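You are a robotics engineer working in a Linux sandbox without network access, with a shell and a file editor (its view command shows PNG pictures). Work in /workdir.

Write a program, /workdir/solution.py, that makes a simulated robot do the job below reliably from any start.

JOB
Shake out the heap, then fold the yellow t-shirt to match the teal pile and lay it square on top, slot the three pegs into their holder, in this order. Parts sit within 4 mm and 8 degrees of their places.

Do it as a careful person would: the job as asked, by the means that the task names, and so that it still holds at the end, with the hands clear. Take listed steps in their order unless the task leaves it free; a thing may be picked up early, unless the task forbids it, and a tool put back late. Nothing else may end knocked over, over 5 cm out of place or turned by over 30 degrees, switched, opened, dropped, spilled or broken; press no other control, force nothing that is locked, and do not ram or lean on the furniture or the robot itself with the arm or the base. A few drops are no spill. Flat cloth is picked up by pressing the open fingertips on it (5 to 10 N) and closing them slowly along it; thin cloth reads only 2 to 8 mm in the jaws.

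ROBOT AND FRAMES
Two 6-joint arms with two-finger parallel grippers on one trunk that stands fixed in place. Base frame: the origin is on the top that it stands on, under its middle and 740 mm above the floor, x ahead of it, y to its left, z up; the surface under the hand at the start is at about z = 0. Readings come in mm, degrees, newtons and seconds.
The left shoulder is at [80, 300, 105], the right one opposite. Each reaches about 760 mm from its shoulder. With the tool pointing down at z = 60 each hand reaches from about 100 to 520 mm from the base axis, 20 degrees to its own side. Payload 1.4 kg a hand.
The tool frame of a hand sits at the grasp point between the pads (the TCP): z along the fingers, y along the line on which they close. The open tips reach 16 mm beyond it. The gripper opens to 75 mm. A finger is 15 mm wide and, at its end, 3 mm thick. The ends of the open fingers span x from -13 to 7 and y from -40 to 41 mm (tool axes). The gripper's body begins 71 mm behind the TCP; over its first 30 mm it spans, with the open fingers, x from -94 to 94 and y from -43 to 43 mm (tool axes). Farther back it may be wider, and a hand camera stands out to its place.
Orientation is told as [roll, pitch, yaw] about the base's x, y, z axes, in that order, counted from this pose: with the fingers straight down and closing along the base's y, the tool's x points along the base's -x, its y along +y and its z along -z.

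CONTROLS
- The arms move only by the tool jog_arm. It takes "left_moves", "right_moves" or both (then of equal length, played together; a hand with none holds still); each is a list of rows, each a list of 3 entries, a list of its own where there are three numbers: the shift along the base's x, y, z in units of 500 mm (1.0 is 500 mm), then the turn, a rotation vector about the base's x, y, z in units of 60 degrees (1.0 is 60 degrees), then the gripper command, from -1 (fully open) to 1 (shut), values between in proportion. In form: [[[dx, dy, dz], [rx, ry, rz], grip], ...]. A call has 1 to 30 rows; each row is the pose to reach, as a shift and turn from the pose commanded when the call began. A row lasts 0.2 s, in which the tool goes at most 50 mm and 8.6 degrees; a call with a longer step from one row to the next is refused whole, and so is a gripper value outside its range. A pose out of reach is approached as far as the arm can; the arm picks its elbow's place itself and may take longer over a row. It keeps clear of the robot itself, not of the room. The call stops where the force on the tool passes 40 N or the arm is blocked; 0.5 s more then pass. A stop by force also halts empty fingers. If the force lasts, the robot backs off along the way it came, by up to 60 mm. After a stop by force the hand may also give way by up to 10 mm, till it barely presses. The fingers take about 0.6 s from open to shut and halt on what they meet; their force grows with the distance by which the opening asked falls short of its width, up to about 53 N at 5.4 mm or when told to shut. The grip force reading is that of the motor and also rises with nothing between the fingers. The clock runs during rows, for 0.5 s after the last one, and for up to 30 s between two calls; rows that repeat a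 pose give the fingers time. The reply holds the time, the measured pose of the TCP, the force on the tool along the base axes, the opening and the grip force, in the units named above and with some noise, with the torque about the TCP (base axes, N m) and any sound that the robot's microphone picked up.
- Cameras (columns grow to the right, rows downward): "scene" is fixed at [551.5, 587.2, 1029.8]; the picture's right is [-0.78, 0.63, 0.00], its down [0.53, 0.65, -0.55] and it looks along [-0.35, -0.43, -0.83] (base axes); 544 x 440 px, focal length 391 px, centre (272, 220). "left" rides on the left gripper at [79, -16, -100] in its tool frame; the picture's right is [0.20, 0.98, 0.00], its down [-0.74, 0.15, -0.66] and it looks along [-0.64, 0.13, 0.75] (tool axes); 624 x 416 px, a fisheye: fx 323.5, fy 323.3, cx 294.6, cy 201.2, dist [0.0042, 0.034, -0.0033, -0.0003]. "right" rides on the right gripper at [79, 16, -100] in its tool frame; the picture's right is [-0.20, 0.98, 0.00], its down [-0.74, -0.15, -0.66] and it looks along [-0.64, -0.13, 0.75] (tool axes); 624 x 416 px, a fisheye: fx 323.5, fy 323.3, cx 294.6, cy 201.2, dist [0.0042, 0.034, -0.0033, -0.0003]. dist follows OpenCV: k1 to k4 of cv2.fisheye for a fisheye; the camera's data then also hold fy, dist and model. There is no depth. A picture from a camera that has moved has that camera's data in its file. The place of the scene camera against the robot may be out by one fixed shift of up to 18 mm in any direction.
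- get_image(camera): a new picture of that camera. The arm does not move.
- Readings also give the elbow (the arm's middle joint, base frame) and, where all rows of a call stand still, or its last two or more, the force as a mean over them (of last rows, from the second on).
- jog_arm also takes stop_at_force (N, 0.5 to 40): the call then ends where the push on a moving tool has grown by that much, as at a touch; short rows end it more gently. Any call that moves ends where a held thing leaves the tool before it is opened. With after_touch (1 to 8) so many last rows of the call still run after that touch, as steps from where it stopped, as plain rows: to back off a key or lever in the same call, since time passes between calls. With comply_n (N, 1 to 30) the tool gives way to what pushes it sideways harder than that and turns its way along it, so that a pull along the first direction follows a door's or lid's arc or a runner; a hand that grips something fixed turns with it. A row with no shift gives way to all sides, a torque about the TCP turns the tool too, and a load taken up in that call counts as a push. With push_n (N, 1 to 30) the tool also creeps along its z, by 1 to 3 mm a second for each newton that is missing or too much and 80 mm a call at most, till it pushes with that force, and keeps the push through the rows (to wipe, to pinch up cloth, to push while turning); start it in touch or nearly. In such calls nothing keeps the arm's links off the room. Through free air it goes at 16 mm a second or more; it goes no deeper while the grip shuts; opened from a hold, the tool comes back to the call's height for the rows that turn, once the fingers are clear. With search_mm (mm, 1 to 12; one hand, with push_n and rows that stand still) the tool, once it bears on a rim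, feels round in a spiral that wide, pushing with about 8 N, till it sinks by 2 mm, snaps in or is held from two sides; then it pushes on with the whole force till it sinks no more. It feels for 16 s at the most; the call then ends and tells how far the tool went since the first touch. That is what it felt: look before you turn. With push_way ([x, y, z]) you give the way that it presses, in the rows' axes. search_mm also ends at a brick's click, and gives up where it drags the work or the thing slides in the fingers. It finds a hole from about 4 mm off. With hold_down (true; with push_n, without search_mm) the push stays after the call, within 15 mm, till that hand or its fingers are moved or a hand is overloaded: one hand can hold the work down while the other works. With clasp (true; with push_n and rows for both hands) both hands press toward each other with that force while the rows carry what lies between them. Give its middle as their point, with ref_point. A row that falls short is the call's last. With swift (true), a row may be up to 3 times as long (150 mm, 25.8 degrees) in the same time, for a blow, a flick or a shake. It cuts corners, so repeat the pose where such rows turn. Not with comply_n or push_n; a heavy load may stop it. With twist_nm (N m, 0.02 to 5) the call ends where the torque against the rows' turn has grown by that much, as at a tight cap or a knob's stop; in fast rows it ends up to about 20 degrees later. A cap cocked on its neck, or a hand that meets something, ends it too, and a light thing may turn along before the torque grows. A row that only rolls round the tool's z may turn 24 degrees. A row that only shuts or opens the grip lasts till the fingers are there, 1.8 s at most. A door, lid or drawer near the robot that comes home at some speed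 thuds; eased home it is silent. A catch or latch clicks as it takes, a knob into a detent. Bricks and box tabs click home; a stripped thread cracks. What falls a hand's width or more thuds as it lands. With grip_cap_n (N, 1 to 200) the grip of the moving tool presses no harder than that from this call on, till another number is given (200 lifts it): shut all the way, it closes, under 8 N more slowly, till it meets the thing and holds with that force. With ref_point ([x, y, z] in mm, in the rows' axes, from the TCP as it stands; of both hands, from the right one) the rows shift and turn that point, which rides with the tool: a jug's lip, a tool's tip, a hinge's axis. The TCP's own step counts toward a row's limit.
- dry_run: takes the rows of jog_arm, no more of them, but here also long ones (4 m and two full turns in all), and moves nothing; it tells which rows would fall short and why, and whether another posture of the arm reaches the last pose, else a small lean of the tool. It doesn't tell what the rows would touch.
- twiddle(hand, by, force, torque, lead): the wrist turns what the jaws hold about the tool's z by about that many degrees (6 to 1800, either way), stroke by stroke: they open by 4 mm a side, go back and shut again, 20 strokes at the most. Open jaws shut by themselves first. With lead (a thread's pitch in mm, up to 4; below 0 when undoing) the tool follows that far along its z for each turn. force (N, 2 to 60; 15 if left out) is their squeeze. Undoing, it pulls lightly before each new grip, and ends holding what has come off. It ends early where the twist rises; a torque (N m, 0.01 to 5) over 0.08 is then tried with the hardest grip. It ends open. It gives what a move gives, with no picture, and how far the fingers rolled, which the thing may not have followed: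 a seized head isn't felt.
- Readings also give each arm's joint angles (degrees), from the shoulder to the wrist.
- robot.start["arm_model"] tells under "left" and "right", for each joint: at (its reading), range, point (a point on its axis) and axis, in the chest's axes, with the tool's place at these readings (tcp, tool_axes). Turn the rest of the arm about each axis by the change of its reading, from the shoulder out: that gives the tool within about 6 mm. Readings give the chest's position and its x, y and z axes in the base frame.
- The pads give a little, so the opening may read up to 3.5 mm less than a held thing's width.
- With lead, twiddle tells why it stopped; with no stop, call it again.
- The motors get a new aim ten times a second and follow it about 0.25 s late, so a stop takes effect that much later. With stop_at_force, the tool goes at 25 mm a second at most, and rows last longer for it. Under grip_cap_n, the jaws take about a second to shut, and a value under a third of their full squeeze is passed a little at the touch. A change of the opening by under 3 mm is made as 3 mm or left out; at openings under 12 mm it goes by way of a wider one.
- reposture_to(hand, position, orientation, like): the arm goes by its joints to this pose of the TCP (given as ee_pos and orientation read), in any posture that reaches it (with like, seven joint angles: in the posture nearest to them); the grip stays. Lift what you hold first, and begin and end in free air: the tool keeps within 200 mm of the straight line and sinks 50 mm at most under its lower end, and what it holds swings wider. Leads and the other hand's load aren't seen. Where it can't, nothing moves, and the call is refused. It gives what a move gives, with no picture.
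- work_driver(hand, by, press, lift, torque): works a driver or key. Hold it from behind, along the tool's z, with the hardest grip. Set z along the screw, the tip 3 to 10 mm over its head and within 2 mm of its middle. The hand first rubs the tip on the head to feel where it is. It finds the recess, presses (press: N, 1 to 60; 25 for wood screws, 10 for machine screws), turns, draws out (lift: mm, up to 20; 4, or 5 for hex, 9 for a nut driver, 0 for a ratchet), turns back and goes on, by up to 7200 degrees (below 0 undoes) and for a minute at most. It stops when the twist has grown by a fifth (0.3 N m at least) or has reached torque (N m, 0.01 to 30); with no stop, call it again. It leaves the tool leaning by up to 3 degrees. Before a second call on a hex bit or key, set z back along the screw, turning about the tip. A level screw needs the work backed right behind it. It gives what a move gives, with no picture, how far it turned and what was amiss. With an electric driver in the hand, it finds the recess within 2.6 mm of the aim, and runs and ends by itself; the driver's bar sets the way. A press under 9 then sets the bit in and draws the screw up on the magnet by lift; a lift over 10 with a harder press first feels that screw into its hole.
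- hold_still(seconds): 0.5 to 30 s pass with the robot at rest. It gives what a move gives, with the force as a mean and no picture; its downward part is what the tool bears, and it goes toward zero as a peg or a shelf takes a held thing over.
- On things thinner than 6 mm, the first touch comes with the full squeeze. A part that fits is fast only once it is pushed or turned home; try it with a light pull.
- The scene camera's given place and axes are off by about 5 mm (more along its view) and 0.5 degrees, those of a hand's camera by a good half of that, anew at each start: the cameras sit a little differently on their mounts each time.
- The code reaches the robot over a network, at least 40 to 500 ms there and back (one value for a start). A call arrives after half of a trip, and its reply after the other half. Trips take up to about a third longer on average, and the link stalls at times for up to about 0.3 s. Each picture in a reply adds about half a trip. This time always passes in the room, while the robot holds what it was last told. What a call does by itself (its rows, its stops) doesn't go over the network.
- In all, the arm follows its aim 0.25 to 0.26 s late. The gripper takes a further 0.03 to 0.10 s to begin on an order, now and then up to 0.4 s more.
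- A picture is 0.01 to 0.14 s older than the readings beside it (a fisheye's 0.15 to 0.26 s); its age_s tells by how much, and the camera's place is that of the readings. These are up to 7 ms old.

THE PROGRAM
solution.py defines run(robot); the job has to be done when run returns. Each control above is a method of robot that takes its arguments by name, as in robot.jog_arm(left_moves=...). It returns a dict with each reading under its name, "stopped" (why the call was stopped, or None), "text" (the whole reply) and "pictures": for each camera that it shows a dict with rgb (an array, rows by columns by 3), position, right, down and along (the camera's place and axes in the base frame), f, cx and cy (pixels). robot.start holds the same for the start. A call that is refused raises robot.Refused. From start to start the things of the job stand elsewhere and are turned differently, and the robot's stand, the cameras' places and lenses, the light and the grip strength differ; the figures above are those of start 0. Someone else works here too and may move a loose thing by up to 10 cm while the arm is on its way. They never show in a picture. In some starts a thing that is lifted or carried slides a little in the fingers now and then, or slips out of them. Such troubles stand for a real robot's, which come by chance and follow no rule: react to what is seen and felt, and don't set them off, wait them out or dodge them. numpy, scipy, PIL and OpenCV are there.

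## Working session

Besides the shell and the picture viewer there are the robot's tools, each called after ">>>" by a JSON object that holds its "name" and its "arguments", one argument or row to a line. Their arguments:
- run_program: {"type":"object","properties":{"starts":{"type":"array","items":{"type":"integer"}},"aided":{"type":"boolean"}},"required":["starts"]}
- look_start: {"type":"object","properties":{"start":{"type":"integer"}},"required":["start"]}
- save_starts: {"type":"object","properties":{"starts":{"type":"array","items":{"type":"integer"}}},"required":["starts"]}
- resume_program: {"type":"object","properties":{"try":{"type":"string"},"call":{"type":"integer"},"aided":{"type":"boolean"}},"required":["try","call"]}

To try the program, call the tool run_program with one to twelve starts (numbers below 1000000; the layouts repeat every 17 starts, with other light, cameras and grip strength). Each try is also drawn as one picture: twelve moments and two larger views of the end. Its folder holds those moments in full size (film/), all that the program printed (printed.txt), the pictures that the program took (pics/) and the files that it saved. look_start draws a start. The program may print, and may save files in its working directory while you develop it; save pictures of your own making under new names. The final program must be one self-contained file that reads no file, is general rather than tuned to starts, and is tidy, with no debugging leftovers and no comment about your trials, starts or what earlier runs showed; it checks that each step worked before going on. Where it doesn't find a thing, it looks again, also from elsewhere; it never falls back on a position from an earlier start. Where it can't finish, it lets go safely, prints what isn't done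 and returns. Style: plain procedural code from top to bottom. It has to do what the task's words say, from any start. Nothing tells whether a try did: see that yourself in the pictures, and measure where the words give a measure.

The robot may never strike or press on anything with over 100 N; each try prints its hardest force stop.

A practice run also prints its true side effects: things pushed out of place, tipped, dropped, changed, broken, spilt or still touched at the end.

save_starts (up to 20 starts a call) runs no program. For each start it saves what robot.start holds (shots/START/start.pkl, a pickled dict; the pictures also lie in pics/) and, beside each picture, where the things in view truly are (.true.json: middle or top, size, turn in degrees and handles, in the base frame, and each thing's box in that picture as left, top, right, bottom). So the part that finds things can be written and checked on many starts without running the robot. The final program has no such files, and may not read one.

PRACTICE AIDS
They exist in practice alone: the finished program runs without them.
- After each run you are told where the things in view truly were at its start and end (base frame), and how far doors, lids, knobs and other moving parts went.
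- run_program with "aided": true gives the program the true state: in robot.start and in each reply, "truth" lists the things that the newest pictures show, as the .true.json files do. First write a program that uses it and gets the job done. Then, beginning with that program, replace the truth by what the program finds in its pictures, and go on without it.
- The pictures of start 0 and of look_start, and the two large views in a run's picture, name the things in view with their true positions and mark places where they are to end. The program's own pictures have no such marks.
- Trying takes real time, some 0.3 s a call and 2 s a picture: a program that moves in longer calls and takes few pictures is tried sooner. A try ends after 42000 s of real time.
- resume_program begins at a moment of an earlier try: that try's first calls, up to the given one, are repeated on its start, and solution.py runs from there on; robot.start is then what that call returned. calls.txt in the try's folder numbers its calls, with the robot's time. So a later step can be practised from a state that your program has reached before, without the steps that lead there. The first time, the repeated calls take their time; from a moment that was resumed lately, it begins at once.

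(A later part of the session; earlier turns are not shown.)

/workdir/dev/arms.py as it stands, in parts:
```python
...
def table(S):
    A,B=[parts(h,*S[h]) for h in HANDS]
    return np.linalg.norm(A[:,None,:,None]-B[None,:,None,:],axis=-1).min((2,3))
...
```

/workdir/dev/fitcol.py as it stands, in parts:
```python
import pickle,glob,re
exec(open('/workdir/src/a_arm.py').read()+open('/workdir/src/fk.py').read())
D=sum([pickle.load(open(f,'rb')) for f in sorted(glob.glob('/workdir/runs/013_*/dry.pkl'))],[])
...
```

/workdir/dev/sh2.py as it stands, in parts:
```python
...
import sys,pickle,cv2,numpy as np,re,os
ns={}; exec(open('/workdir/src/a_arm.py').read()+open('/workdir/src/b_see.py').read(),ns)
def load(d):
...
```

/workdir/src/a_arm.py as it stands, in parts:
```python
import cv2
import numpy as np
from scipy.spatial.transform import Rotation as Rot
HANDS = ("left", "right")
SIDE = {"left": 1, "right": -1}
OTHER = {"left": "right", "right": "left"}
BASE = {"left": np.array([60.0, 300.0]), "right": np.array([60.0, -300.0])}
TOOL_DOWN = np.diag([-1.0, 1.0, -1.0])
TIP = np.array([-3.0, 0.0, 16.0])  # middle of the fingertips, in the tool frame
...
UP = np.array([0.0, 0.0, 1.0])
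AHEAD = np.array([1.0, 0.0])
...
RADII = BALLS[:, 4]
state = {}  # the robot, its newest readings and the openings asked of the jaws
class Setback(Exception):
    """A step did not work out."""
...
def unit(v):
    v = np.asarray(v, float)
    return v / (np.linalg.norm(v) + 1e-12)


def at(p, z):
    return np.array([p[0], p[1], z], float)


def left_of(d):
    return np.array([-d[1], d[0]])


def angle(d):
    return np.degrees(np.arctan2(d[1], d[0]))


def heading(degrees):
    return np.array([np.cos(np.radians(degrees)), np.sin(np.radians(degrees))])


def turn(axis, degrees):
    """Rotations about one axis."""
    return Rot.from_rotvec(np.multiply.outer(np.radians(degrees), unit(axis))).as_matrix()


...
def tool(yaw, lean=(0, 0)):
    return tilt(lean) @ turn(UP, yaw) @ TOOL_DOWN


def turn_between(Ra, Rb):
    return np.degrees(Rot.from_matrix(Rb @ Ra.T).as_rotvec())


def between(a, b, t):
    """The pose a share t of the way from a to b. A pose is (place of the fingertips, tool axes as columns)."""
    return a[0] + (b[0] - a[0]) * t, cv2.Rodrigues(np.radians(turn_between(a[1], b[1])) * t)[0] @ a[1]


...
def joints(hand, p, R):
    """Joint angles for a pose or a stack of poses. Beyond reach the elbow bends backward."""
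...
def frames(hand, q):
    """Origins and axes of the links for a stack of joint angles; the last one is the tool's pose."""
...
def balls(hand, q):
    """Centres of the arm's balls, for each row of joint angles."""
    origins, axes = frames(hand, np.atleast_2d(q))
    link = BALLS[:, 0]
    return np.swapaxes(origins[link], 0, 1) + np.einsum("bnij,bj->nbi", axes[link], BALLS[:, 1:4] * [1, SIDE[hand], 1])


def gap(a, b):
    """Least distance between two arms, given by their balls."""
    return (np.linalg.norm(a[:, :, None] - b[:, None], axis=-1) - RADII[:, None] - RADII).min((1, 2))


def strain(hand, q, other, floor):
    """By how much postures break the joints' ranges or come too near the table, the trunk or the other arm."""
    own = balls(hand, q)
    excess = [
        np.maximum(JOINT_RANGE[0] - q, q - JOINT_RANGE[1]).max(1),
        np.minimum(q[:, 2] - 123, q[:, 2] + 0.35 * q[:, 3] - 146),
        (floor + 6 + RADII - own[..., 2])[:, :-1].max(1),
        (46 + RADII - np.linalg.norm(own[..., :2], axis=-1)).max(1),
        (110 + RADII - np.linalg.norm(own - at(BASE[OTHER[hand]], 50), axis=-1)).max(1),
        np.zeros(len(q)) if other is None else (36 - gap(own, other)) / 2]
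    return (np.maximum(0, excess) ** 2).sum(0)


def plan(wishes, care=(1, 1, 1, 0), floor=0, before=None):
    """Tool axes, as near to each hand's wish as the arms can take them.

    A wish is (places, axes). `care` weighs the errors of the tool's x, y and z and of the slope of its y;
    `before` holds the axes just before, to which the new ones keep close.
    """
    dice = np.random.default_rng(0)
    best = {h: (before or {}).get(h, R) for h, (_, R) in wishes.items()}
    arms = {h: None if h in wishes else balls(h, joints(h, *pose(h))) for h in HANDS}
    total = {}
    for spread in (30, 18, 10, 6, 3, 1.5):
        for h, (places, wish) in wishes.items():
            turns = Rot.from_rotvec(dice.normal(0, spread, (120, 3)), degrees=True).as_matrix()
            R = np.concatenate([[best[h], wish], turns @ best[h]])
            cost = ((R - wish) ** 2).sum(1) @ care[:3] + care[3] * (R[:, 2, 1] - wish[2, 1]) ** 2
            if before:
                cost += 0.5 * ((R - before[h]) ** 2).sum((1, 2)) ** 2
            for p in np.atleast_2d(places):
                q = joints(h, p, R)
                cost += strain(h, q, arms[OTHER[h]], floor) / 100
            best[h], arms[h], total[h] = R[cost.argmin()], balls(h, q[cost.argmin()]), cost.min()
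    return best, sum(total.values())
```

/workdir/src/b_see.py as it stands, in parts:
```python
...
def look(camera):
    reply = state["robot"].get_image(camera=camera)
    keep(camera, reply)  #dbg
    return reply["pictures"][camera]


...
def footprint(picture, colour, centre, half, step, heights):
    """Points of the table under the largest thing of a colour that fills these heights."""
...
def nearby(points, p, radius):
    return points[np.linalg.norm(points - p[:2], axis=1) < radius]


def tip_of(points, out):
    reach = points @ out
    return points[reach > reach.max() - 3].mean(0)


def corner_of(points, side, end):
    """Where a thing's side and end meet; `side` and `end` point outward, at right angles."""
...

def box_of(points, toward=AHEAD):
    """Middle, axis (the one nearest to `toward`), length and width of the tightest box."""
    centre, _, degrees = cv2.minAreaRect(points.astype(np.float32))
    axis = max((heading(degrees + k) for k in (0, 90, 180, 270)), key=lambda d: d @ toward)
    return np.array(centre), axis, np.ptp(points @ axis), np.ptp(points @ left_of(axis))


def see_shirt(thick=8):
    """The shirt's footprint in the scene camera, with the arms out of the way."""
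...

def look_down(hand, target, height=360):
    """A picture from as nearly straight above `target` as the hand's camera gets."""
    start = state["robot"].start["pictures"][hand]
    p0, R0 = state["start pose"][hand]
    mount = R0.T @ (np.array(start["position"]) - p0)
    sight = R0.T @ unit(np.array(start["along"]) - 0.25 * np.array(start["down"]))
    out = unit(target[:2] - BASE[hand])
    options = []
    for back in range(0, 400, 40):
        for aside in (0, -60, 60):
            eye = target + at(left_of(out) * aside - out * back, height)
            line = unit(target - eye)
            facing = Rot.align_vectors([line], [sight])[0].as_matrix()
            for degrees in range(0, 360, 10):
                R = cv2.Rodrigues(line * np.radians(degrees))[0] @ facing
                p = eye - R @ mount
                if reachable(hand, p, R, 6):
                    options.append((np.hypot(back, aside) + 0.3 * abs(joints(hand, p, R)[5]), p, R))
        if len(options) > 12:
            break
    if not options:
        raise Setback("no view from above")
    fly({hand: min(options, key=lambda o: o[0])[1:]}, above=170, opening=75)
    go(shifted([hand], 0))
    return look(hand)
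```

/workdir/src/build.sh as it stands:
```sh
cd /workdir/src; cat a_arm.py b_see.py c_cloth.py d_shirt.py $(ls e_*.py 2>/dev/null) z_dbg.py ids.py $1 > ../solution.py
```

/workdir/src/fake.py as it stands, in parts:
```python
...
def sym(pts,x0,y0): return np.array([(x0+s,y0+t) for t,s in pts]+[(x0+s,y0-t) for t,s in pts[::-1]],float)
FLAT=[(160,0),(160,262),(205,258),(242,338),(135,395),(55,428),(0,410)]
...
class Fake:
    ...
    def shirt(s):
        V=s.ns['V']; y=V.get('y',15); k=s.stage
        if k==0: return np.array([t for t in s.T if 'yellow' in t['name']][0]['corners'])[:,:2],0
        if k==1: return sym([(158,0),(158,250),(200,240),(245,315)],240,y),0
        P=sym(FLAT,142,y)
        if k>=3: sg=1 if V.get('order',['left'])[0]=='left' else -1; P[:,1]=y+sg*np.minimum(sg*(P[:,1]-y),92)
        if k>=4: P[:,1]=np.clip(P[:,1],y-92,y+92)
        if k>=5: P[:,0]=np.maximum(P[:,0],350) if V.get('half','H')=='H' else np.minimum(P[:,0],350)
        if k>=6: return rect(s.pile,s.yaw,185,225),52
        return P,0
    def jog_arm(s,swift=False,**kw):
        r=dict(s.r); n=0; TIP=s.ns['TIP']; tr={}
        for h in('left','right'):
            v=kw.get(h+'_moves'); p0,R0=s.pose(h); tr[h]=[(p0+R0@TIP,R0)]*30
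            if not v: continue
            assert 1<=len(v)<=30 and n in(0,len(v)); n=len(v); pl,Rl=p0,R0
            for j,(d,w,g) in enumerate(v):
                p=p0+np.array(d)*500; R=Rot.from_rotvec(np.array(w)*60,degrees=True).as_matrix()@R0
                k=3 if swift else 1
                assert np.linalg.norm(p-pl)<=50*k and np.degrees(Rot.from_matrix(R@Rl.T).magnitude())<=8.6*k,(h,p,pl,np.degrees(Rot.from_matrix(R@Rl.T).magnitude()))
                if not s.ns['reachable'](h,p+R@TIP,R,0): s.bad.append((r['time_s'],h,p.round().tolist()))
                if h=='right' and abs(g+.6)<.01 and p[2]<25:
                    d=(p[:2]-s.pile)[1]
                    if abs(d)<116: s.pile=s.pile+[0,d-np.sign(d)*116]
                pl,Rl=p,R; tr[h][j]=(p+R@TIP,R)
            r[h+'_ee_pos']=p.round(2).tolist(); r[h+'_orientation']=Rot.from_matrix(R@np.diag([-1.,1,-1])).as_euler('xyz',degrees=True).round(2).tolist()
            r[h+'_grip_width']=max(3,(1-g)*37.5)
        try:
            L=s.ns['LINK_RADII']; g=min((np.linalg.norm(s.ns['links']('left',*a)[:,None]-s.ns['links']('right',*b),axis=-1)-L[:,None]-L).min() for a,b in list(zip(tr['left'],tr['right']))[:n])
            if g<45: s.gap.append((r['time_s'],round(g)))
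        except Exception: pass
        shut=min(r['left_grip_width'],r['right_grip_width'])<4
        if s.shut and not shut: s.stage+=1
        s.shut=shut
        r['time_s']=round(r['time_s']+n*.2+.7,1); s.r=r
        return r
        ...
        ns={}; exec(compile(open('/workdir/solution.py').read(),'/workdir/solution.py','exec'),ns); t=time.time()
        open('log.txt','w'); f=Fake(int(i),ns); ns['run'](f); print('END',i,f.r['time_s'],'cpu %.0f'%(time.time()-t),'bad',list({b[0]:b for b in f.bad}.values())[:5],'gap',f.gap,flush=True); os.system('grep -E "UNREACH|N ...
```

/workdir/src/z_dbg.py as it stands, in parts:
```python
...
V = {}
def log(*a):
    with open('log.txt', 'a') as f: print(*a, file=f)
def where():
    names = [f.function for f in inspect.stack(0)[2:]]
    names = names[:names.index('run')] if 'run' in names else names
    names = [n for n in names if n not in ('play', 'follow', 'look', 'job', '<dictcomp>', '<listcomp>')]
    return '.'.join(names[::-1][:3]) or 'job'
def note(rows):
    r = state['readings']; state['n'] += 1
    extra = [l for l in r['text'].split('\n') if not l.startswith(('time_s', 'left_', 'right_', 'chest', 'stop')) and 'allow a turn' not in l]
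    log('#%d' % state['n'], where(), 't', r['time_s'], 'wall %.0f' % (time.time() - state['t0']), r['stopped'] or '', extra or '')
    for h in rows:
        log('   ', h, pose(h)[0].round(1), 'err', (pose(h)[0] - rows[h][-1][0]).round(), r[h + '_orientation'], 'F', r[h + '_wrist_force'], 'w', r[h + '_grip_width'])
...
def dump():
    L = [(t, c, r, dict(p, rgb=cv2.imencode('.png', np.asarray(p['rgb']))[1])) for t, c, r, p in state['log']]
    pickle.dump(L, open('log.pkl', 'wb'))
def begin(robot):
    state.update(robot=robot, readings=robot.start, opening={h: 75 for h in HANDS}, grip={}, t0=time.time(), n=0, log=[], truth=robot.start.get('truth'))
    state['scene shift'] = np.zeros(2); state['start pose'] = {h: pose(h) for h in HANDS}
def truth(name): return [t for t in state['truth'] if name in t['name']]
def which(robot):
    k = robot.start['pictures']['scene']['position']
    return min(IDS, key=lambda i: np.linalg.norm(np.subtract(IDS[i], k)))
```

```bash
cd /workdir; python3 - <<'E'
s=open('src/a_arm.py').read()
s=s.replace("(46 + RADII - np.linalg.norm(own[..., :2]","(58 + RADII - np.linalg.norm(own[..., :2]").replace("(110 + RADII","(105 + RADII").replace("floor) / 100","floor) / 30")
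s=s.replace("import cv2\n","from itertools import product\n\nimport cv2\n",1)
s=s.replace('''def turn_between(''','''def axes_from(x, z):
    """Tool axes with this x, and z as near to the given one as that allows."""
    x = unit(x)
    z = unit(z - x * (x @ z))
    return np.column_stack([x, np.cross(z, x), z])


def turn_between(''')
s+='''

def planned(stations, care, floor=0):
    """Stations (dicts of the hands' wished poses), cut short and given axes that the arms can take."""
    done = [{h: pose(h) for h in stations[0]}]
    for a, b in zip(done[:1] + list(stations), stations):
        count = 1 + int(max(max(np.linalg.norm(b[h][0] - a[h][0]) / 70,
                                np.linalg.norm(turn_between(a[h][1], b[h][1])) / 25) for h in b))
        for t in np.linspace(0, 1, count + 1)[1:]:
            wishes = {h: between(a[h], b[h], t) for h in b}
            axes, cost = plan(wishes, care, floor, {h: done[-1][h][1] for h in b})
            done.append({h: (wishes[h][0], axes[h]) for h in b})
            trace(done[-1], wishes, cost)  #dbg
    return done[1:]


# ---------------------------------------------------------------- moving

def reading(hand, name):
    return state["readings"][hand + "_" + name]


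def pose(hand):
    R = Rot.from_euler("xyz", reading(hand, "orientation"), degrees=True).as_matrix() @ TOOL_DOWN
    return np.array(reading(hand, "ee_pos"), float) + R @ TIP, R


def play(rows, **options):
    """Play each hand's rows of (place, axes, opening); tells why they were stopped, if they were."""
    count = len(next(iter(rows.values())))
    for first in range(0, count, 30):
        moves = {}
        for hand, own in rows.items():
            p0, R0 = own[first - 1][:2] if first else pose(hand)
            moves[hand + "_moves"] = [
                [((p - R @ TIP - p0 + R0 @ TIP) / 500).tolist(), (turn_between(R0, R) / 60).tolist(),
                 float(np.clip(1 - opening / 37.5, -1, 1))]
                for p, R, opening in own[first:first + 30]]
            state["opening"][hand] = own[first:first + 30][-1][2]
        state["readings"] = state["robot"].jog_arm(**moves, **options)
        note(rows)  #dbg
        if state["readings"]["stopped"]:
            return state["readings"]["stopped"]
    return None


def go(*stations, step=46, opening=None, rest=0, **options):
    """Straight moves through stations (dicts of the hands' poses), in rows of at most `step` mm."""
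    path = [{h: pose(h) for h in stations[0]}, *stations]
    degrees = 20 if options.get("swift") else 8
    total = np.cumsum([0] + [1e-6 + max(
        max(np.linalg.norm(b[h][0] - b[h][1] @ TIP - a[h][0] + a[h][1] @ TIP) / step,
            np.linalg.norm(turn_between(a[h][1], b[h][1])) / degrees) for h in a) for a, b in zip(path, path[1:])])
    marks = np.interp(np.linspace(0, total[-1], int(total[-1]) + 2)[1:], total, np.arange(len(path)))
    rows = {h: [] for h in path[0]}
    for mark in list(marks) + [marks[-1]] * rest:
        i = min(int(mark), len(path) - 2)
        for h, own in rows.items():
            own.append((*between(path[i][h], path[i + 1][h], mark - i),
                        state["opening"][h] if opening is None else opening))
    return play(rows, **options)


def shifted(hands, shift):
    """The hands' poses, moved by one shift."""
    return {h: (pose(h)[0] + shift, pose(h)[1]) for h in hands}


def fly(goals, above=120, opening=None):
    """Quick moves of empty hands by their joints at a safe height, one after the other where they would meet."""
    ends = [{h: pose(h) for h in goals}, goals]
    if max(np.linalg.norm((goals[h][0] - pose(h)[0])[:2]) + np.linalg.norm(turn_between(goals[h][1], pose(h)[1]))
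           for h in goals) < 50:
        return go(goals, opening=opening, rest=1)
    raised = []
    for end in ends:
        wishes = {h: (at(p, max(p[2], above)), R) for h, (p, R) in end.items()}
        axes = plan(wishes, floor=above - 40)[0]
        raised.append({h: (wishes[h][0], axes[h]) for h in goals})
    first, last = [{h: joints(h, *end.get(h, pose(h))) for h in HANDS} for end in raised]
    t = np.linspace(0, 1, 25)
    routes = []
    for share, lead in ((1, "left"), (0.7, "left"), (0.7, "right"), (0.5, "left"), (0.5, "right")):
        q = {h: first[h] + np.outer(np.clip((t if h == lead else t - 1 + share) / share, 0, 1), last[h] - first[h])
             for h in HANDS}
        routes.append((sum(strain(h, q[h], balls(OTHER[h], q[OTHER[h]]), 0).max() for h in goals) - 40 * share, q))
    log('  fly', [round(r[0]) for r in routes])  #dbg
    tools = {h: [part[-1] for part in frames(h, q)] for h, q in min(routes, key=lambda r: r[0])[1].items()}
    middle = [{h: (at(tools[h][0][i], max(tools[h][0][i][2], above)), tools[h][1][i]) for h in goals}
              for i in range(len(t))]
    return go(*middle, goals, step=100, opening=opening, rest=1, swift=True)


def park(centre=(340, 0), radius=260):
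    """Put the arms where they hide least of a patch of the table from the scene camera."""
    eye = np.array(state["robot"].start["pictures"]["scene"]["position"], float)
    spots = np.array([at(centre + r * radius * heading(a), 0) for r in (0.5, 1) for a in range(0, 360, 15)])
    sight = (eye - spots) / np.linalg.norm(eye - spots, axis=1)[:, None]
    goals = {}
    for hand in HANDS:
        options = []
        for swing, r in product((70, 100, 130), (250, 380)):
            out = heading(SIDE[hand] * swing)
            goal = at(BASE[hand] + r * out, 150), tool(angle(out), out * 12)
            miss = np.linalg.norm(np.cross(balls(hand, joints(hand, *goal))[0, :, None] - spots, sight), axis=-1)
            options.append(((miss < np.maximum(RADII, 45)[:, None] + 25).any(0).sum() + swing / 100 + r / 1000, goal))
        goals[hand] = min(options, key=lambda o: o[0])[1]
    fly(goals, above=140)


'''
open('src/a_arm.py','w').write(s)

s=open('src/b_see.py').read()
i=s.index('def look_down')
s=s[:i]+'''def look_down(hand, target, height=360):
    """A picture from as nearly straight above `target` as the hand's camera gets."""
    start = state["robot"].start["pictures"][hand]
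    p0, R0 = state["start pose"][hand]
    mount = R0.T @ (np.array(start["position"]) - p0)
    sight = R0.T @ unit(np.array(start["along"]) - 0.25 * np.array(start["down"]))
    out = unit(target[:2] - BASE[hand])
    other = balls(OTHER[hand], joints(OTHER[hand], *pose(OTHER[hand])))
    options = []
    for back, aside in product(range(-80, 400, 40), (0, -60, 60)):
        eye = target + at(left_of(out) * aside - out * back, height)
        R = turn(target - eye, np.arange(0, 360, 10)) @ Rot.align_vectors([unit(target - eye)], [sight])[0].as_matrix()
        p = eye - R @ mount
        q = joints(hand, p, R)
        cost = np.hypot(back, aside) + 0.3 * abs(q[:, 5]) + 10 * strain(hand, q, other, 100)
        options.append((cost.min(), p[cost.argmin()], R[cost.argmin()]))
    fly({hand: min(options, key=lambda o: o[0])[1:]}, above=170, opening=75)
    go(shifted([hand], 0))
    return look(hand)


'''
s=s.replace('''def box_of(''','''def farthest_pair(points):
    hull = cv2.convexHull(points.astype(np.float32))[:, 0].astype(float)
    apart = np.linalg.norm(hull[:, None] - hull, axis=-1)
    return hull[list(np.unravel_index(apart.argmax(), apart.shape))]


def box_of(''')
open('src/b_see.py','w').write(s)
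E
cat > src/c_cloth.py <<'E'
# ---------------------------------------------------------------- holding cloth

HOVER = 55  # how far the hand stands back to look at what it is to pinch
ALONG_EDGE = (1, 0.12, 0.12, 0)  # cloth bends freely about the fingertips' edge, the tool's x


def held(hand):
    return reading(hand, "grip_width") > 0.8


def spot(p, inward, find, camera=None):
    """A place to pinch on the cloth's edge. `find` picks it from the points seen around it;
    `camera` is the side on which the hand's camera is to be, if it matters."""
    return {"p": np.asarray(p[:2], float), "inward": unit(inward), "find": find, "camera": camera}


def tip_spot(p, out, inward=None, camera=None):
    """On the tip of the cloth at p, which points along `out`."""
    def find(near):
        return tip_of(near - np.outer(((near - p) @ left_of(out)) ** 2 / 60, out), out)
    return spot(p, -out if inward is None else inward, find, camera)


def edge_spot(points, side, end, back, camera=None):
    """On the edge that faces `side`, `back` mm from its corner with the edge that faces `end`."""
    def find(near):
        return corner_of(near, side, end) - end * back
    return spot(find(points), -side, find, camera)


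def pinch_axes(spots, depth, slope, floor):
    """Tool axes for closing across each edge, with the inner fingertip raised by `slope` degrees."""
    options = []
    for turns in product((0, 180), repeat=len(spots)):
        wishes = {}
        for (h, s), extra in zip(spots.items(), turns):
            R = tool(angle(s["inward"]) + 90 + extra, s["inward"] * slope)
            if s["camera"] is None or R[:2, 0] @ s["camera"] > 0:
                wishes[h] = np.array([at(s["p"], floor + HOVER) - at(R[:2, 2], 0) * HOVER,
                                      at(s["p"], floor + 8), at(s["p"] + s["inward"] * depth, floor + 3)]), R
        if len(wishes) == len(spots):
            options.append(plan(wishes, (0.15, 1, 0.15, 12), floor))
    axes, cost = min(options, key=lambda o: o[1])
    trace({h: (at(s['p'], floor + 3), axes[h]) for h, s in spots.items()}, None, cost)  #dbg
    return axes


def pinch(spots, depth, thick, slope, floor, above):
    """Set one fingertip `depth` mm inside each edge and sweep the edge against it with the other."""
    axes = pinch_axes(spots, depth, slope, floor)
    across = {h: R[:, 1] * np.sign(R[:2, 1] @ spots[h]["inward"]) for h, R in axes.items()}
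    opening = min(75, (depth + 13) / np.cos(np.radians(slope)))
    edge = {h: s["p"] for h, s in spots.items()}

    def over(height, back=0):
        return {h: (at(edge[h] + spots[h]["inward"] * depth - across[h][:2] * opening / 2 - R[:2, 2] * back,
                       floor + height + abs(across[h][2]) * opening / 2), R) for h, R in axes.items()}

    fly(over(HOVER, HOVER / 2), above, opening)
    for _ in range(2):
        moved = 0
        for h, s in spots.items():
            near = nearby(footprint(look(h), yellow, edge[h], 85, 1, (floor + 1, floor + thick)), edge[h], 70)
            if len(near) < 150:
                raise Setback("the cloth is not where it was seen")
            found = s["find"](near)
            log('  refine', h, edge[h].round(), (found - edge[h]).round(1))  #dbg
            moved = max(moved, np.linalg.norm(found - edge[h]))
            edge[h] = found
        if moved < 22:
            break
        go(over(HOVER, HOVER / 2), rest=1)
    go(over(thick + 16), over(4), step=22)
    for h in spots: look(h)  #dbg
    rows = {}
    for h in spots:
        p, R = pose(h)
        closing = across[h] * [1, 1, -np.sign(across[h][2])] / 2
        rows[h] = [(p + closing * opening * (1 - share), R, opening * share)
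                   for share in (1, 1, 1, 1, 0.8, 0.6, 0.4, 0.2, 0, 0)]
    play(rows, push_n=V['push'], push_way=[0, 0, -1])
    for h in spots:
        state["grip"][h] = {"edge": edge[h], "inward": spots[h]["inward"], "pose": pose(h)}


def take(spots, depth=24, thick=6, slope=6, floor=0, above=110, least=0.8):
    """Pinch the cloth at these spots, deeper where a hand gets less than `least` mm of it."""
    for attempt in range(3):
        pinch(spots, depth + 8 * attempt, thick, slope, floor, above)
        spots = {h: dict(s, p=state["grip"][h]["edge"]) for h, s in spots.items()
                 if reading(h, "grip_width") < (least if attempt < 2 else 0.8)}
        if not spots:
            return
        log('MISS', list(spots))  #dbg
        let_go({h: -s["inward"] * 25 for h, s in spots.items()})
    raise Setback("the fingers do not get hold of the cloth")


def carry(stations, care=ALONG_EDGE, floor=0, **options):
    """Move with cloth in the hands and check that it is still there."""
    route = planned(stations, care, floor)
    for _ in range(2):
        stopped = go(*route, **options)
        if not all(held(h) for h in route[0]):
            raise Setback("the cloth slipped from the fingers")
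        if not stopped:
            return
        away = [sum(np.linalg.norm(p - pose(h)[0]) for h, (p, _) in station.items()) for station in route]
        route = route[np.argmin(away):]
    raise Setback("the arm was stopped: " + stopped)


def let_go(sweeps, gap=16):
    """Open the hands and brush the pinched edges flat, each along its sweep."""
    for h in sweeps: look(h)  #dbg
    widths = {h: reading(h, "grip_width") + gap for h in sweeps}
    play({h: [(pose(h)[0] + UP * abs(pose(h)[1][2, 1]) * gap / 2, pose(h)[1], widths[h])] * 2 for h in sweeps})
    go(*planned([{h: (pose(h)[0] + at(sweep * share, rise), pose(h)[1]) for h, sweep in sweeps.items()}
                 for share, rise in ((1, 4), (1.3, 55))], (1, 1, 1, 0)), step=28)
    for h in sweeps: look(h)  #dbg


def span():
    return np.linalg.norm(pose("left")[0] - pose("right")[0])


def midpoint():
    return (pose("left")[0] + pose("right")[0])[:2] / 2


def tension():
    across = unit(pose("left")[0] - pose("right")[0])
    return (np.array(reading("right", "wrist_force")) - reading("left", "wrist_force")) @ across / 2


def pair(centre, half, z, yaw=0, hang=0, lean=0):
    """Both hands `half` mm to the left and right of a centre, turned with the cloth that they hold.

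    Since the pinch the line between them has turned to `yaw`, and the cloth about that line by `hang`
    degrees; `lean` is how far the fingertips point toward the cloth.
    """
    grips = state["grip"]
    line = at(left_of(heading(yaw)), 0)
    swing = turn(UP, angle(line) - angle(grips["left"]["pose"][0] - grips["right"]["pose"][0]))
    station = {}
    for h in HANDS:
        inward = swing @ at(grips[h]["inward"], 0)
        edge = np.cross(UP, inward)
        edge = turn(line, hang) @ edge * np.sign(edge @ swing @ grips[h]["pose"][1][:, 0])
        fingers = inward * (np.tan(np.radians(lean)) + 2 * abs(edge[2])) - UP
        station[h] = at(centre, z) + SIDE[h] * half * line, axes_from(edge, fingers)
    return station


E
cat > src/d_shirt.py <<'E'
# ---------------------------------------------------------------- shaking out

def take_heap():
    """Pinch the heap at the two points of its outline that lie farthest apart."""
    centre = see_shirt().mean(0)
    points = footprint(look_down("left", at(centre, 0)), yellow, centre, 260, 1.5, (1, 6))
    a, b = sorted(farthest_pair(points), key=lambda p: -p[1])
    take({"left": tip_spot(a, unit(a - b), camera=-AHEAD), "right": tip_spot(b, unit(b - a), camera=-AHEAD)},
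         depth=27, above=160)


def shake_and_lay(y):
    """Hang the shirt between the hands, pull it taut, shake it and draw it flat onto the table."""
    def hands(x, z):
        return {h: (np.array([x, y + SIDE[h] * half, z]), tool(0)) for h in HANDS}

    care = (0.2, 1, 0.2, 0)
    half = min(span() / 2, 140)
    carry([shifted(HANDS, UP * 130), hands(380, 430)], care)
    excess = 0
    while half < 243:
        before, step = span() / 2, min(40 if half < 180 else 25, 249 - half)
        half = before + step
        carry([hands(380, 430)], care)
        excess += max(0, half - span() / 2)
        half = span() / 2
        log('span', span(), 'tension', tension(), 'excess', excess)  #dbg
        if half - before < step / 2 or tension() > 9:
            break
    half -= min(excess, 25) + 4
    carry([hands(380, 430)], care)
    half = min(half + 1, span() / 2)
    play({h: [(pose(h)[0] + [60, 0, -40], pose(h)[1], 0), (*pose(h), 0)] * 2 for h in HANDS}, swift=True)
    carry([hands(222, 360)], care, rest=2)
    carry([hands(x, z) for x, z in ((247, 330), (318, 251), (434, 134), (520, 45), (548, 16))], care)
    let_go({h: np.array([6.0, SIDE[h] * 22]) for h in HANDS}, 24)


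def body_frame(points):
    """Middle of the hem, direction toward the collar, width and fill of the shirt's lower body."""
    along = AHEAD
    for _ in range(3):
        s = points @ along
        body = points[s < np.percentile(s, 0.5) + 190]
        _, along, length, width = box_of(body, along)
    s, t = body @ along, body @ left_of(along)
    hem = along * np.percentile(s, 2) + left_of(along) * np.mean(np.percentile(t, [2, 98]))
    log('  body', hem.round(), angle(along).round(1), 'width', width.round(), 'fill', (4 * len(body) / length / width).round(2), 'length', np.ptp(points @ along).round(), 'span', np.ptp(points @ left_of(along)).round())  #dbg
    return hem, along, width, 4 * len(body) / (length * width)


def take_hem(points, along, left):
    """Pinch the hem near its corners, the left hand at the one that lies toward `left`."""
    s = points @ along
    end = points[s < s.min() + 70]
    side = left_of(along) * np.sign(left_of(along) @ left)
    if V['hem'] == 'side':
        take({h: edge_spot(end, SIDE[h] * side, -along, 20, -AHEAD if abs(along[0]) > .7 else None) for h in HANDS})
    else:
        take({h: edge_spot(end, -along, SIDE[h] * side, 22, None) for h in HANDS}, depth=26)


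def lay_by_hem(y):
    """Hang the shirt by its hem and draw it flat onto the table, hem toward the robot."""
    half, (x0, y0), far = span() / 2 + V['taut'], midpoint(), V['far']
    path = ((x0 + 10, 120, 40), (x0 + 70, 260, 70), (x0 + 170, 390, 85), (far, V['top'], 90))
    carry([pair((x, y0), half, z, 0, hang * V['roll']) for x, z, hang in path], rest=3)
    look('scene')  #dbg
    end = V['hemx'] + (20 if V['hem'] == 'side' else 22)
    path = ((1, V['drop'], 85), (0.8, 300, 75), (0.5, 195, 55), (0.22, 90, 35), (0.06, 32, 15), (0, 10, 0))
    carry([pair((end + (far - end) * share, np.interp(share, [0.3, 1], [y, y0])), half, z, 0, hang * V['roll'], 20)
           for share, z, hang in path], step=40)
    let_go({h: np.array([-4.0, SIDE[h] * 24]) if V['hem'] == 'side' else np.array([-26.0, SIDE[h] * 5]) for h in HANDS})


def turn_over(points, along):
    """Lay the shirt crosswise by its hem and take the hem again with the hands changed."""
    take_hem(points, along, left_of(AHEAD))
    half, (x0, y0) = span() / 2, midpoint()
    carry([pair((x, y0), half, z) for x, z in ((x0 + 10, 120), (x0 + 60, 260), (380, 410))])
    carry([pair((x, y), half, z, yaw, 0, 15) for x, y, z, yaw in
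           ((370, 130, 410, 30), (355, 200, 350, 60), (340, 130, 210, 85), (335, 30, 80, 90), (335, -20, 10, 90))])
    let_go({h: -SIDE[h] * 24 * AHEAD if V['hem'] == 'side' else np.array([0, -26.0]) for h in HANDS})
    take_hem(see_shirt(), left_of(AHEAD), AHEAD)
    half, (x0, y0) = span() / 2, midpoint()
    carry([pair((x, y), half, z, yaw) for x, y, z, yaw in
           ((x0, y0 + 10, 120, -90), (x0, y0 + 50, 260, -80), (360, 90, 410, -50), (400, 40, 430, 0))])


# ---------------------------------------------------------------- folding

def centre_line(points):
    """Middle of the hem, direction to the middle of the collar, and the shirt's length."""
    hem, along, _, _ = body_frame(points)
    s = (points - hem) @ along
    for level in (s.max() - 22, ):  #dbg
        top = points[s > level]  #dbg
        log('  collar', (np.mean(np.percentile((top - hem) @ left_of(along), [2, 98]))).round())  #dbg
    return hem, along, s.max()


def fold_side(points, hem, along, hand, width):
    """Fold the side and sleeve that lie toward this hand onto the shirt's back."""
    out = SIDE[hand] * left_of(along)
    s = (points - hem) @ along
    way = unit(out + along * V['sleeve'])
    sleeve = tip_spot(tip_of(points[s > 270], way), way, -out, -AHEAD)
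    corner = edge_spot(points[s < 80], out, -along, V['sback'], -AHEAD)
    take({hand: sleeve, OTHER[hand]: corner}, depth=V['depth'], slope=V['sslope'])
    starts, travel = {h: pose(h) for h in HANDS}, {}
    shift = state["grip"][OTHER[hand]]["edge"] - corner["p"]
    for h, line in ((hand, width / 2 - V['in_top']), (OTHER[hand], width / 2 - V['in_hem'])):
        travel[h] = 2 * ((starts[h][0][:2] - shift - hem) @ out - line)
    log('  travel', travel, 'sleeve at', ((sleeve['p'] - hem) @ out).round(), ((sleeve['p'] - hem) @ along).round())  #dbg
    stations = []
    for t in np.linspace(0, 1, 9)[1:]:
        R = tool(angle(along), out * V['trail'] * t)
        stations.append({h: (at(starts[h][0][:2] - out * travel[h] * (1 - np.cos(np.pi * t)) / 2,
                                3 + 12 * t + (travel[h] / 2 * V['rise'] + 6) * np.sin(np.pi * t)), R) for h in HANDS})
    carry(stations, (0.4, 0.4, 0.2, 0), step=32)
    let_go({h: -out * 26 for h in HANDS})


def corner_spots(points, along, end, back, cameras):
    """The side edges of a strip, near the end of it that faces `end`."""
    s = points @ end
    return {h: edge_spot(points[s > s.max() - 90], SIDE[h] * left_of(along), end, back, cameras[h]) for h in HANDS}


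def fold_in_half(points, along):
    """Lay the shoulders on the hem."""
    spots = corner_spots(points, along, along, V['cback'], {h: -along for h in HANDS})
    hem = np.percentile(points @ along, 0.5)
    distance = np.mean([s["p"] @ along for s in spots.values()]) - hem - V['cback'] + V['over']
    hem_middle = np.mean([s["p"] for s in corner_spots(points, along, -along, 0, spots).values()], 0)
    aside = (hem_middle - np.mean([s["p"] for s in spots.values()], 0)) @ left_of(along)
    take(spots, depth=V['cdepth'], thick=12, slope=V['cslope'], least=2.2)
    half, start = span() / 2 + V['ctaut'], midpoint()
    log('  half fold', distance, aside, half)  #dbg
    carry([pair(start + (left_of(along) * aside - along * distance) * (1 - np.cos(np.pi * t)) / 2, half,
                4 + 24 * t + distance / 2 * V['crise'] * np.sin(np.pi * t), angle(along), -180 * t, 45)
           for t in np.linspace(0, 1, 11)[1:]], step=32)
    let_go({h: SIDE[h] * 38 * left_of(along) - along * 4 for h in HANDS})


# ---------------------------------------------------------------- the pile

PILE_TOP = 50
BOARD_RIM = 16  # how far the laundry board stands out from under the pile


def see_pile(centre=(300, -400)):
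    """Middle, long axis, length and width of the teal pile in the scene camera."""
    points = footprint(look("scene"), teal, centre, 330, 2, (12, PILE_TOP))
    if len(points) < 5000:
        raise Setback("the teal pile is not in sight")
    box = box_of(points + state["scene shift"])
    log('  pile', box[0].round(), angle(box[1]).round(1), box[2].round(), box[3].round())  #dbg
    return box


def push_board(centre, along, width, shift, top=PILE_TOP):
    """Slide the laundry board, with all on it, by pushing its long edge with two fingertips."""
    hand = "right"
    way = unit(shift)
    normal = left_of(along) * np.sign(left_of(along) @ way)
    edge = centre - way * (width / 2 + BOARD_RIM) / (way @ normal)
    R = tool(angle(normal) - 180, normal * V['plean'])
    fly({hand: (at(edge - normal * 45, top + 20), R)}, top + 60, 70)
    near = nearby(footprint(look(hand), teal, edge, 110, 1, (10, 24)), edge, 90)
    near = near[abs((near - edge) @ along) < 50]
    log('  board edge', len(near) and np.percentile((near - edge) @ normal, 1) - BOARD_RIM)  #dbg
    if len(near) > 300:
        edge = edge + normal * (np.percentile((near - edge) @ normal, 1) - BOARD_RIM)
    start, end = edge - normal * 28, edge + shift - normal * 9
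    go({hand: (at(start, 40), R)}, {hand: (at(start, 7), R)}, step=25)
    play({hand: [(*pose(hand), 70)] * 3}, push_n=2, push_way=[0, 0, -1])
    look(hand)  #dbg
    if V['pmode'] == 'air':
        z = pose(hand)[0][2] + 3.5
        go({hand: (at(start, z + 2), R)})
        for p in np.linspace(edge, end, int(np.linalg.norm(shift) / 60) + 2):
            go({hand: (at(p, z), R)}, step=20)
    else:
        z = pose(hand)[0][2]
        go({hand: (at(edge, z), R)}, {hand: (at(end, z), R)}, step=12, rest=1, push_n=1, push_way=[0, 0, -1])
    look(hand)  #dbg
    go({hand: (at(end - normal * 14, z + 8), R)}, {hand: (at(end - normal * 35, top + 40), R)})


def stack(points, along, pile):
    """Lift the folded shirt by its open end and draw it onto the pile."""
    centre, axis, length, width = pile
    back, depth = V['pback'], V['pdepth']
    views = {h: (at(centre - axis * (length / 2 - back) + SIDE[h] * left_of(axis) * width / 2, PILE_TOP + HOVER),
                 tool(angle(axis), -SIDE[h] * left_of(axis) * 15)) for h in HANDS}
    axes = plan(views)[0]
    fly({h: (views[h][0], axes[h]) for h in HANDS}, 130, 75)
    corners = {}
    for h in HANDS:
        side = SIDE[h] * left_of(axis)
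        corner = centre + side * width / 2 - axis * length / 2
        near = nearby(footprint(look(h), teal, corner, 90, 1, (30, PILE_TOP)), corner, 75)
        corners[h] = corner_of(near, side, -axis) if len(near) > 500 else corner
        log('  pile corner', h, corner.round(), (corners[h] - corner).round(1))  #dbg
    own_length = np.ptp(points @ along)
    take(corner_spots(points, along, -along, back, {"left": along * V['lcam'], "right": -along}),
         depth=depth, thick=20, slope=V['pslope'], least=3.5)
    half, start, hang = span() / 2 + V['ptaut'], midpoint(), own_length - back - 12
    end = (corners["left"] + corners["right"]) / 2 + axis * (back + V['inset'])
    roll, lean = V['proll'], max(V['pslope'], 30)
    path = ((8, 55, 20), (hang * 0.25, hang * 0.65, 50), (hang * 0.6, hang + 10, 80), (hang * 0.8, hang + PILE_TOP + 30, 90))
    carry([pair(start + along * s, half, z, angle(along), a * roll, lean) for s, z, a in path], step=36)
    for h in HANDS: look(h)  #dbg
    look('scene')  #dbg
    far = hang + V['drag']
    carry([pair(end + axis * far, half, hang + PILE_TOP + 25, angle(axis), 90 * roll, lean)], step=32, rest=3)
    look('scene')  #dbg
    path = ((far - 3, hang - 8, 85), (far * 0.72, hang * 0.72, 60), (far * 0.36, hang * 0.42, 35), (12, 40, 12), (0, 16, 0))
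    carry([pair(end + axis * s, half, PILE_TOP + z, angle(axis), a * roll, lean) for s, z, a in path],
          floor=PILE_TOP - 20, step=26)
    let_go({h: SIDE[h] * (depth + 8) * left_of(axis) for h in HANDS})


E
cat >> src/z_dbg.py <<'E'
def trace(st, wishes, cost):
    if not V.get('trace'): return
    q = {h: joints(h, *st[h]) for h in st}
    log('    plan', where(), '%.2f' % cost, *['%s p%s q%s x%s z%s s%.0f ex%.0f' % (h[0], st[h][0].round().astype(int), q[h].round().astype(int), st[h][1][:, 0].round(1), st[h][1][:, 2].round(1), strain(h, q[h][None], balls(OTHER[h], q[OTHER[h]]) if len(q) > 1 else None, 0)[0], np.degrees(np.arccos(np.clip(st[h][1][:, 0] @ wishes[h][1][:, 0], -1, 1))) if wishes else 0) for h in st])
E
cat > src/job14.py <<'E'
def survey(hand, p, z=0, height=360):
    look_down(hand, at(p, z), height)
def job():
    park(); home = see_pile()
    for attempt in range(3):
        try:
            take_heap(); shake_and_lay(V['y']); break
        except Setback as e:
            log('RETRY', e)
            carry([{h: (at(np.array([380, 60 + SIDE[h] * 110]), 30), tool(0)) for h in HANDS if held(h)}]) if any(map(held, HANDS)) else None
            let_go({h: np.zeros(2) for h in HANDS}, 30)
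    points = see_shirt(); _, along, _, _ = body_frame(points)
    survey('left', np.array([470., V['y']]), height=250)
    c = np.array(truth('yellow')[0]['own_corners']); log('  own corners', c.tolist())
    if V['A']: turn_over(points, along)
    else: take_hem(points, along, left_of(AHEAD))
    lay_by_hem(V['y'])
    survey('left', np.array([450., V['y']]), height=300)
    points = see_shirt(); hem, along, length = centre_line(points)
    for hand in V['order']:
        fold_side(points, hem, along, hand, 189)
        points = see_shirt(12)
    survey('right', hem + along * 280, height=300); park()
    fold_in_half(points, along)
    points = see_shirt(20)
    survey('left', points.mean(0), 15, 280); park((300, -400), 200)
    centre, axis, length, width = see_pile()
    goal = np.array([min(centre[0] + 8, 300), points[:, 1].min() - V['room']])
    push_board(centre, axis, width, goal - centre)
    points = see_shirt(20); pile = see_pile(goal)
    stack(points, along, pile)
    survey('left', pile[0], 60, 250); see_shirt()
    push_board(pile[0], pile[1], pile[3], home[0] - pile[0], 90)
    survey('right', home[0], 60, 250); park((300, -450), 200); look('scene')
def run(robot):
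    begin(robot); V.update(VAR[which(robot)]); log(V)
    try: job()
    except Setback as e: log('STOPPED', e); print('STOPPED', e); look('scene')
    finally: dump()
DEF = dict(trace=0, A=0, push=7, y=25, hem='end', taut=2, far=600, top=430, drop=370, hemx=160, roll=1, order=('left', 'right'), sleeve=0, sback=22, depth=22, sslope=6, in_top=4, in_hem=2, trail=25, rise=.8,
    cback=22, over=5, cdepth=24, cslope=25, ctaut=3, crise=.6, room=195, plean=10, pmode='air', pback=28, pdepth=32, pslope=22, lcam=1, ptaut=4, inset=6, proll=1, drag=20)
RL = ('right', 'left')
VAR = {i: dict(DEF, **v) for i, v in {
 1: dict(trace=1),
 2: dict(A=1, trace=1),
}.items()}
E
sh src/build.sh job14.py; python3 - <<'E'
s=open('/workdir/src/fake.py').read()
s=s.replace("if not s.ns['reachable'](h,p+R@TIP,R,0): s.bad.append((r['time_s'],h,p.round().tolist()))",
"q=s.ns['joints'](h,p+R@TIP,R)\n                if (q<[-148,-88,35,-88,-88,-118]).any() or (q>[173,118,175,88,88,118]).any() or min(q[2]-127,q[2]+.35*q[3]-150)>0: s.bad.append((r['time_s'],h,p.round().tolist(),q.round().tolist()))")
s=s.replace("abs(g+.6)<.01","abs(g+.867)<.01")
i=s.index("        try:\n"); j=s.index("        shut=")
s=s[:i]+"""        B=[s.ns['balls'](h,np.array([s.ns['joints'](h,*a) for a in tr[h][:n]])) for h in('left','right')]; RAD=s.ns['RADII']
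        g=s.ns['gap'](*B).min(); pole=min((np.linalg.norm(b[...,:2],axis=-1)-RAD).min() for b in B); low=min((b[:,:-1,2]-RAD[:-1]).min() for b in B)
        if g<28 or pole<48 or low<2: s.gap.append((r['time_s'],round(g),round(pole),round(low)))
"""+s[j:]
s=s.replace("P=sym(FLAT,142,y)","""if V.get('A'):
            if k==2: return sym(FLAT,0,0)@np.array([[0,1],[-1,0]])+[335,-45],0
            k-=1
        P=sym(FLAT,V.get('hemx',160),y)""").replace("np.maximum(P[:,0],350) if V.get('half','H')=='H' else np.minimum(P[:,0],350)","np.minimum(P[:,0],370)")
s=s.replace("max(3,(1-g)*37.5)","max(3.9,(1-g)*37.5)")
s=s.replace("[:5],'gap'","[:12],'gap'")
open('/workdir/src/fake.py','w').write(s)
E
python3 src/fake.py 1; cut -c1-250 /tmp/fk/log.txt | grep -E 'plan|fly|STOP'
```

```text
STOPPED the yellow shirt is not in sight
END 1 217.2 cpu 5 bad [(131.4, 'right', [233.0, -59.0, 100.0], [26.0, -10.0, 138.0, 35.0, 70.0, -99.0]), (153.9, 'right', [277.0, -660.0, 86.0], [-62.0, 68.0, 11.0, 111.0, 4.0, 21.0]), (155.8, 'right', [275.0, -643.0, 68.0], [-62.0, 54.0, 41.0, 94.0, 4.0, 22.0]), (191.5, 'left', [370.0, -400.0, 244.0], [-66.0, 73.0, 25.0, -26.0, 8.0, -38.0]), (197.2, 'left', [366.0, -401.0, 215.0], [-66.0, 71.0, 35.0, -30.0, 9.0, -47.0])] gap [(73.8, 68, 46, 59), (77.7, 70, 47, 8), (176.3, -21, 24, 62), (180.4, 61, 33, 23), (182.5, 34, 36, 14)]
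STOPPED the yellow shirt is not in sight
  fly [-40, -28, -28, -20, -20]
#1 park.fly.go t 2.7 wall 0  ['']
  fly [-40, -28, -28, -20, -20]
#5 take_heap.look_down.fly t 7.3 wall 0  ['']
    plan take_heap.take.pinch 0.03 l p[319 286   3] q[  4   8 121  49  -6 -22] x[-0.9 -0.4 -0. ] z[ 0.  -0.1 -1. ] s0 ex0 r p[421  74   3] q[45 49 60 52 -1 20] x[-0.9 -0.4 -0.3] z[ 0.3  0.2 -0.9] s0 ex0
  fly [-40, -28, -28, -20, -20]
    plan shake_and_lay.carry.planned 0.00 l p[330 258  69] q[ -1   6 108  64  -5 -27] x[-0.9 -0.4  0. ] z[ 0.  -0.1 -1. ] s0 ex0 r p[408 101  69] q[48 47 49 61 -3 24] x[-0.9 -0.4 -0.4] z[ 0.3  0.3 -0.9] s0 ex4
    plan shake_and_lay.carry.planned 0.02 l p[330 258 134] q[ -1   5  94  78  -5 -27] x[-0.9 -0.4  0. ] z[ 0.  -0.1 -1. ] s0 ex0 r p[408 101 134] q[50 40 48 61 -6 23] x[-0.8 -0.3 -0.5] z[ 0.4  0.3 -0.9] s0 ex11
    plan shake_and_lay.carry.planned 0.06 l p[340 229 193] q[ -9   2  83  83  -2 -31] x[-0.9 -0.4 -0.2] z[ 0.2 -0.1 -1. ] s0 ex10 r p[403  69 193] q[48 32 48 66 -8 25] x[-0.8 -0.3 -0.5] z[ 0.5  0.3 -0.8] s0 ex18
    plan shake_and_lay.carry.planned 0.19 l p[350 200 252] q[-16  -1  73  83   2 -33] x[-0.9 -0.3 -0.4] z[ 0.4 -0.1 -0.9] s0 ex22 r p[397  36 252] q[ 47  24  48  69 -12  28] x[-0.8 -0.2 -0.6] z[ 0.6  0.3 -0.8] s0 ex27
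    plan shake_and_lay.carry.planned 0.39 l p[360 171 312] q[-26  -1  62  83  12 -34] x[-0.8 -0.2 -0.6] z[ 0.6 -0.1 -0.8] s0 ex36 r p[391   3 312] q[ 47  17  48  70 -19  30] x[-0.7 -0.  -0.7] z[ 0.7  0.3 -0.7] s0 ex40
    plan shake_and_lay.carry.planned 0.66 l p[370 142 371] q[-35   3  48  83  21 -33] x[-0.6 -0.2 -0.7] z[ 0.8 -0.1 -0.6] s0 ex48 r p[386 -30 371] q[ 48  10  48  68 -25  27] x[-0.6  0.  -0.8] z[ 0.8  0.3 -0.5] s0 ex53
    plan shake_and_lay.carry.planned 1.07 l p[380 113 430] q[-42   1  48  69  30 -22] x[-0.4 -0.1 -0.9] z[ 0.9 -0.1 -0.4] s0 ex65 r p[380 -63 430] q[ 51   5  48  64 -38  25] x[-0.4  0.1 -0.9] z[ 0.9  0.2 -0.4] s0 ex69
    plan shake_and_lay.carry.planned 0.12 l p[380 126 430] q[-40   0  48  70  28 -22] x[-0.4 -0.1 -0.9] z[ 0.9 -0.1 -0.4] s0 ex21 r p[380 -76 430] q[ 49   3  48  65 -35  24] x[-0.4  0.1 -0.9] z[ 0.9  0.2 -0.4] s0 ex22
    plan shake_and_lay.carry.planned 0.46 l p[380 139 430] q[-37  -1  48  71  25 -20] x[-0.4 -0.1 -0.9] z[ 0.9 -0.1 -0.4] s0 ex42 r p[380 -89 430] q[ 46   3  48  67 -33  22] x[-0.4  0.  -0.9] z[ 0.9  0.2 -0.4] s0 ex44
    plan shake_and_lay.carry.planned 0.97 l p[380 153 430] q[-36  -1  48  72  26 -18] x[-0.4 -0.  -0.9] z[ 0.9 -0.1 -0.4] s0 ex64 r p[ 380 -103  430] q[ 46   2  48  68 -35  20] x[-0.4 -0.  -0.9] z[ 0.9  0.1 -0.4] s0 ex67
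    plan shake_and_lay.carry.planned 0.11 l p[380 166 430] q[-33  -2  48  73  23 -17] x[-0.4 -0.  -0.9] z[ 0.9 -0.1 -0.4] s0 ex21 r p[ 380 -116  430] q[ 43   1  48  69 -33  22] x[-0.4  0.  -0.9] z[ 0.9  0.1 -0.4] s0 ex21
    plan shake_and_lay.carry.planned 0.43 l p[380 179 430] q[-30  -3  48  74  20 -16] x[-0.5 -0.  -0.9] z[ 0.9 -0.1 -0.5] s0 ex41 r p[ 380 -129  430] q[ 40   0  48  70 -28  18] x[-0.4  0.  -0.9] z[ 0.9  0.1 -0.4] s0 ex43
    plan shake_and_lay.carry.planned 0.92 l p[380 193 430] q[-26  -4  48  74  17 -15] x[-0.5 -0.  -0.9] z[ 0.9 -0.1 -0.5] s0 ex62 r p[ 380 -143  430] q[ 37  -1  48  71 -26  21] x[-0.4  0.1 -0.9] z[ 0.9  0.1 -0.4] s0 ex64
    plan shake_and_lay.carry.planned 0.11 l p[380 206 430] q[-22  -4  48  75  14 -14] x[-0.5 -0.1 -0.9] z[ 0.9 -0.1 -0.5] s0 ex20 r p[ 380 -156  430] q[ 35  -2  48  72 -25  20] x[-0.4  0.1 -0.9] z[ 0.9  0.1 -0.4] s0 ex21
    plan shake_and_lay.carry.planned 0.41 l p[380 219 430] q[-21  -4  48  75  15 -12] x[-0.5 -0.  -0.9] z[ 0.9 -0.1 -0.5] s0 ex41 r p[ 380 -169  430] q[ 31  -2  48  73 -20  16] x[-0.5  0.  -0.9] z[ 0.9  0.1 -0.4] s0 ex41
    plan shake_and_lay.carry.planned 0.87 l p[380 233 430] q[-18  -5  48  76  14 -10] x[-0.5 -0.  -0.9] z[ 0.9 -0.  -0.5] s0 ex62 r p[ 380 -183  430] q[ 31  -3  48  74 -24  16] x[-0.4  0.  -0.9] z[ 0.9  0.1 -0.4] s0 ex63
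    plan shake_and_lay.carry.planned 0.10 l p[380 241 430] q[-16  -5  48  76  12  -8] x[-0.5 -0.  -0.9] z[ 0.9 -0.  -0.5] s0 ex21 r p[ 380 -191  430] q[ 29  -3  48  74 -22  16] x[-0.5  0.  -0.9] z[ 0.9  0.1 -0.5] s0 ex21
    plan shake_and_lay.carry.planned 0.40 l p[380 249 430] q[-13  -5  48  76  10  -8] x[-0.5 -0.  -0.9] z[ 0.9 -0.  -0.5] s0 ex41 r p[ 380 -199  430] q[ 25  -4  48  75 -18  15] x[-0.5  0.1 -0.9] z[ 0.9  0.1 -0.5] s0 ex41
    plan shake_and_lay.carry.planned 0.85 l p[380 258 430] q[-11  -5  48  76   7  -6] x[-0.5 -0.  -0.9] z[ 0.9 -0.  -0.5] s0 ex61 r p[ 380 -208  430] q[ 23  -4  48  75 -16  13] x[-0.5  0.  -0.9] z[ 0.9  0.1 -0.5] s0 ex62
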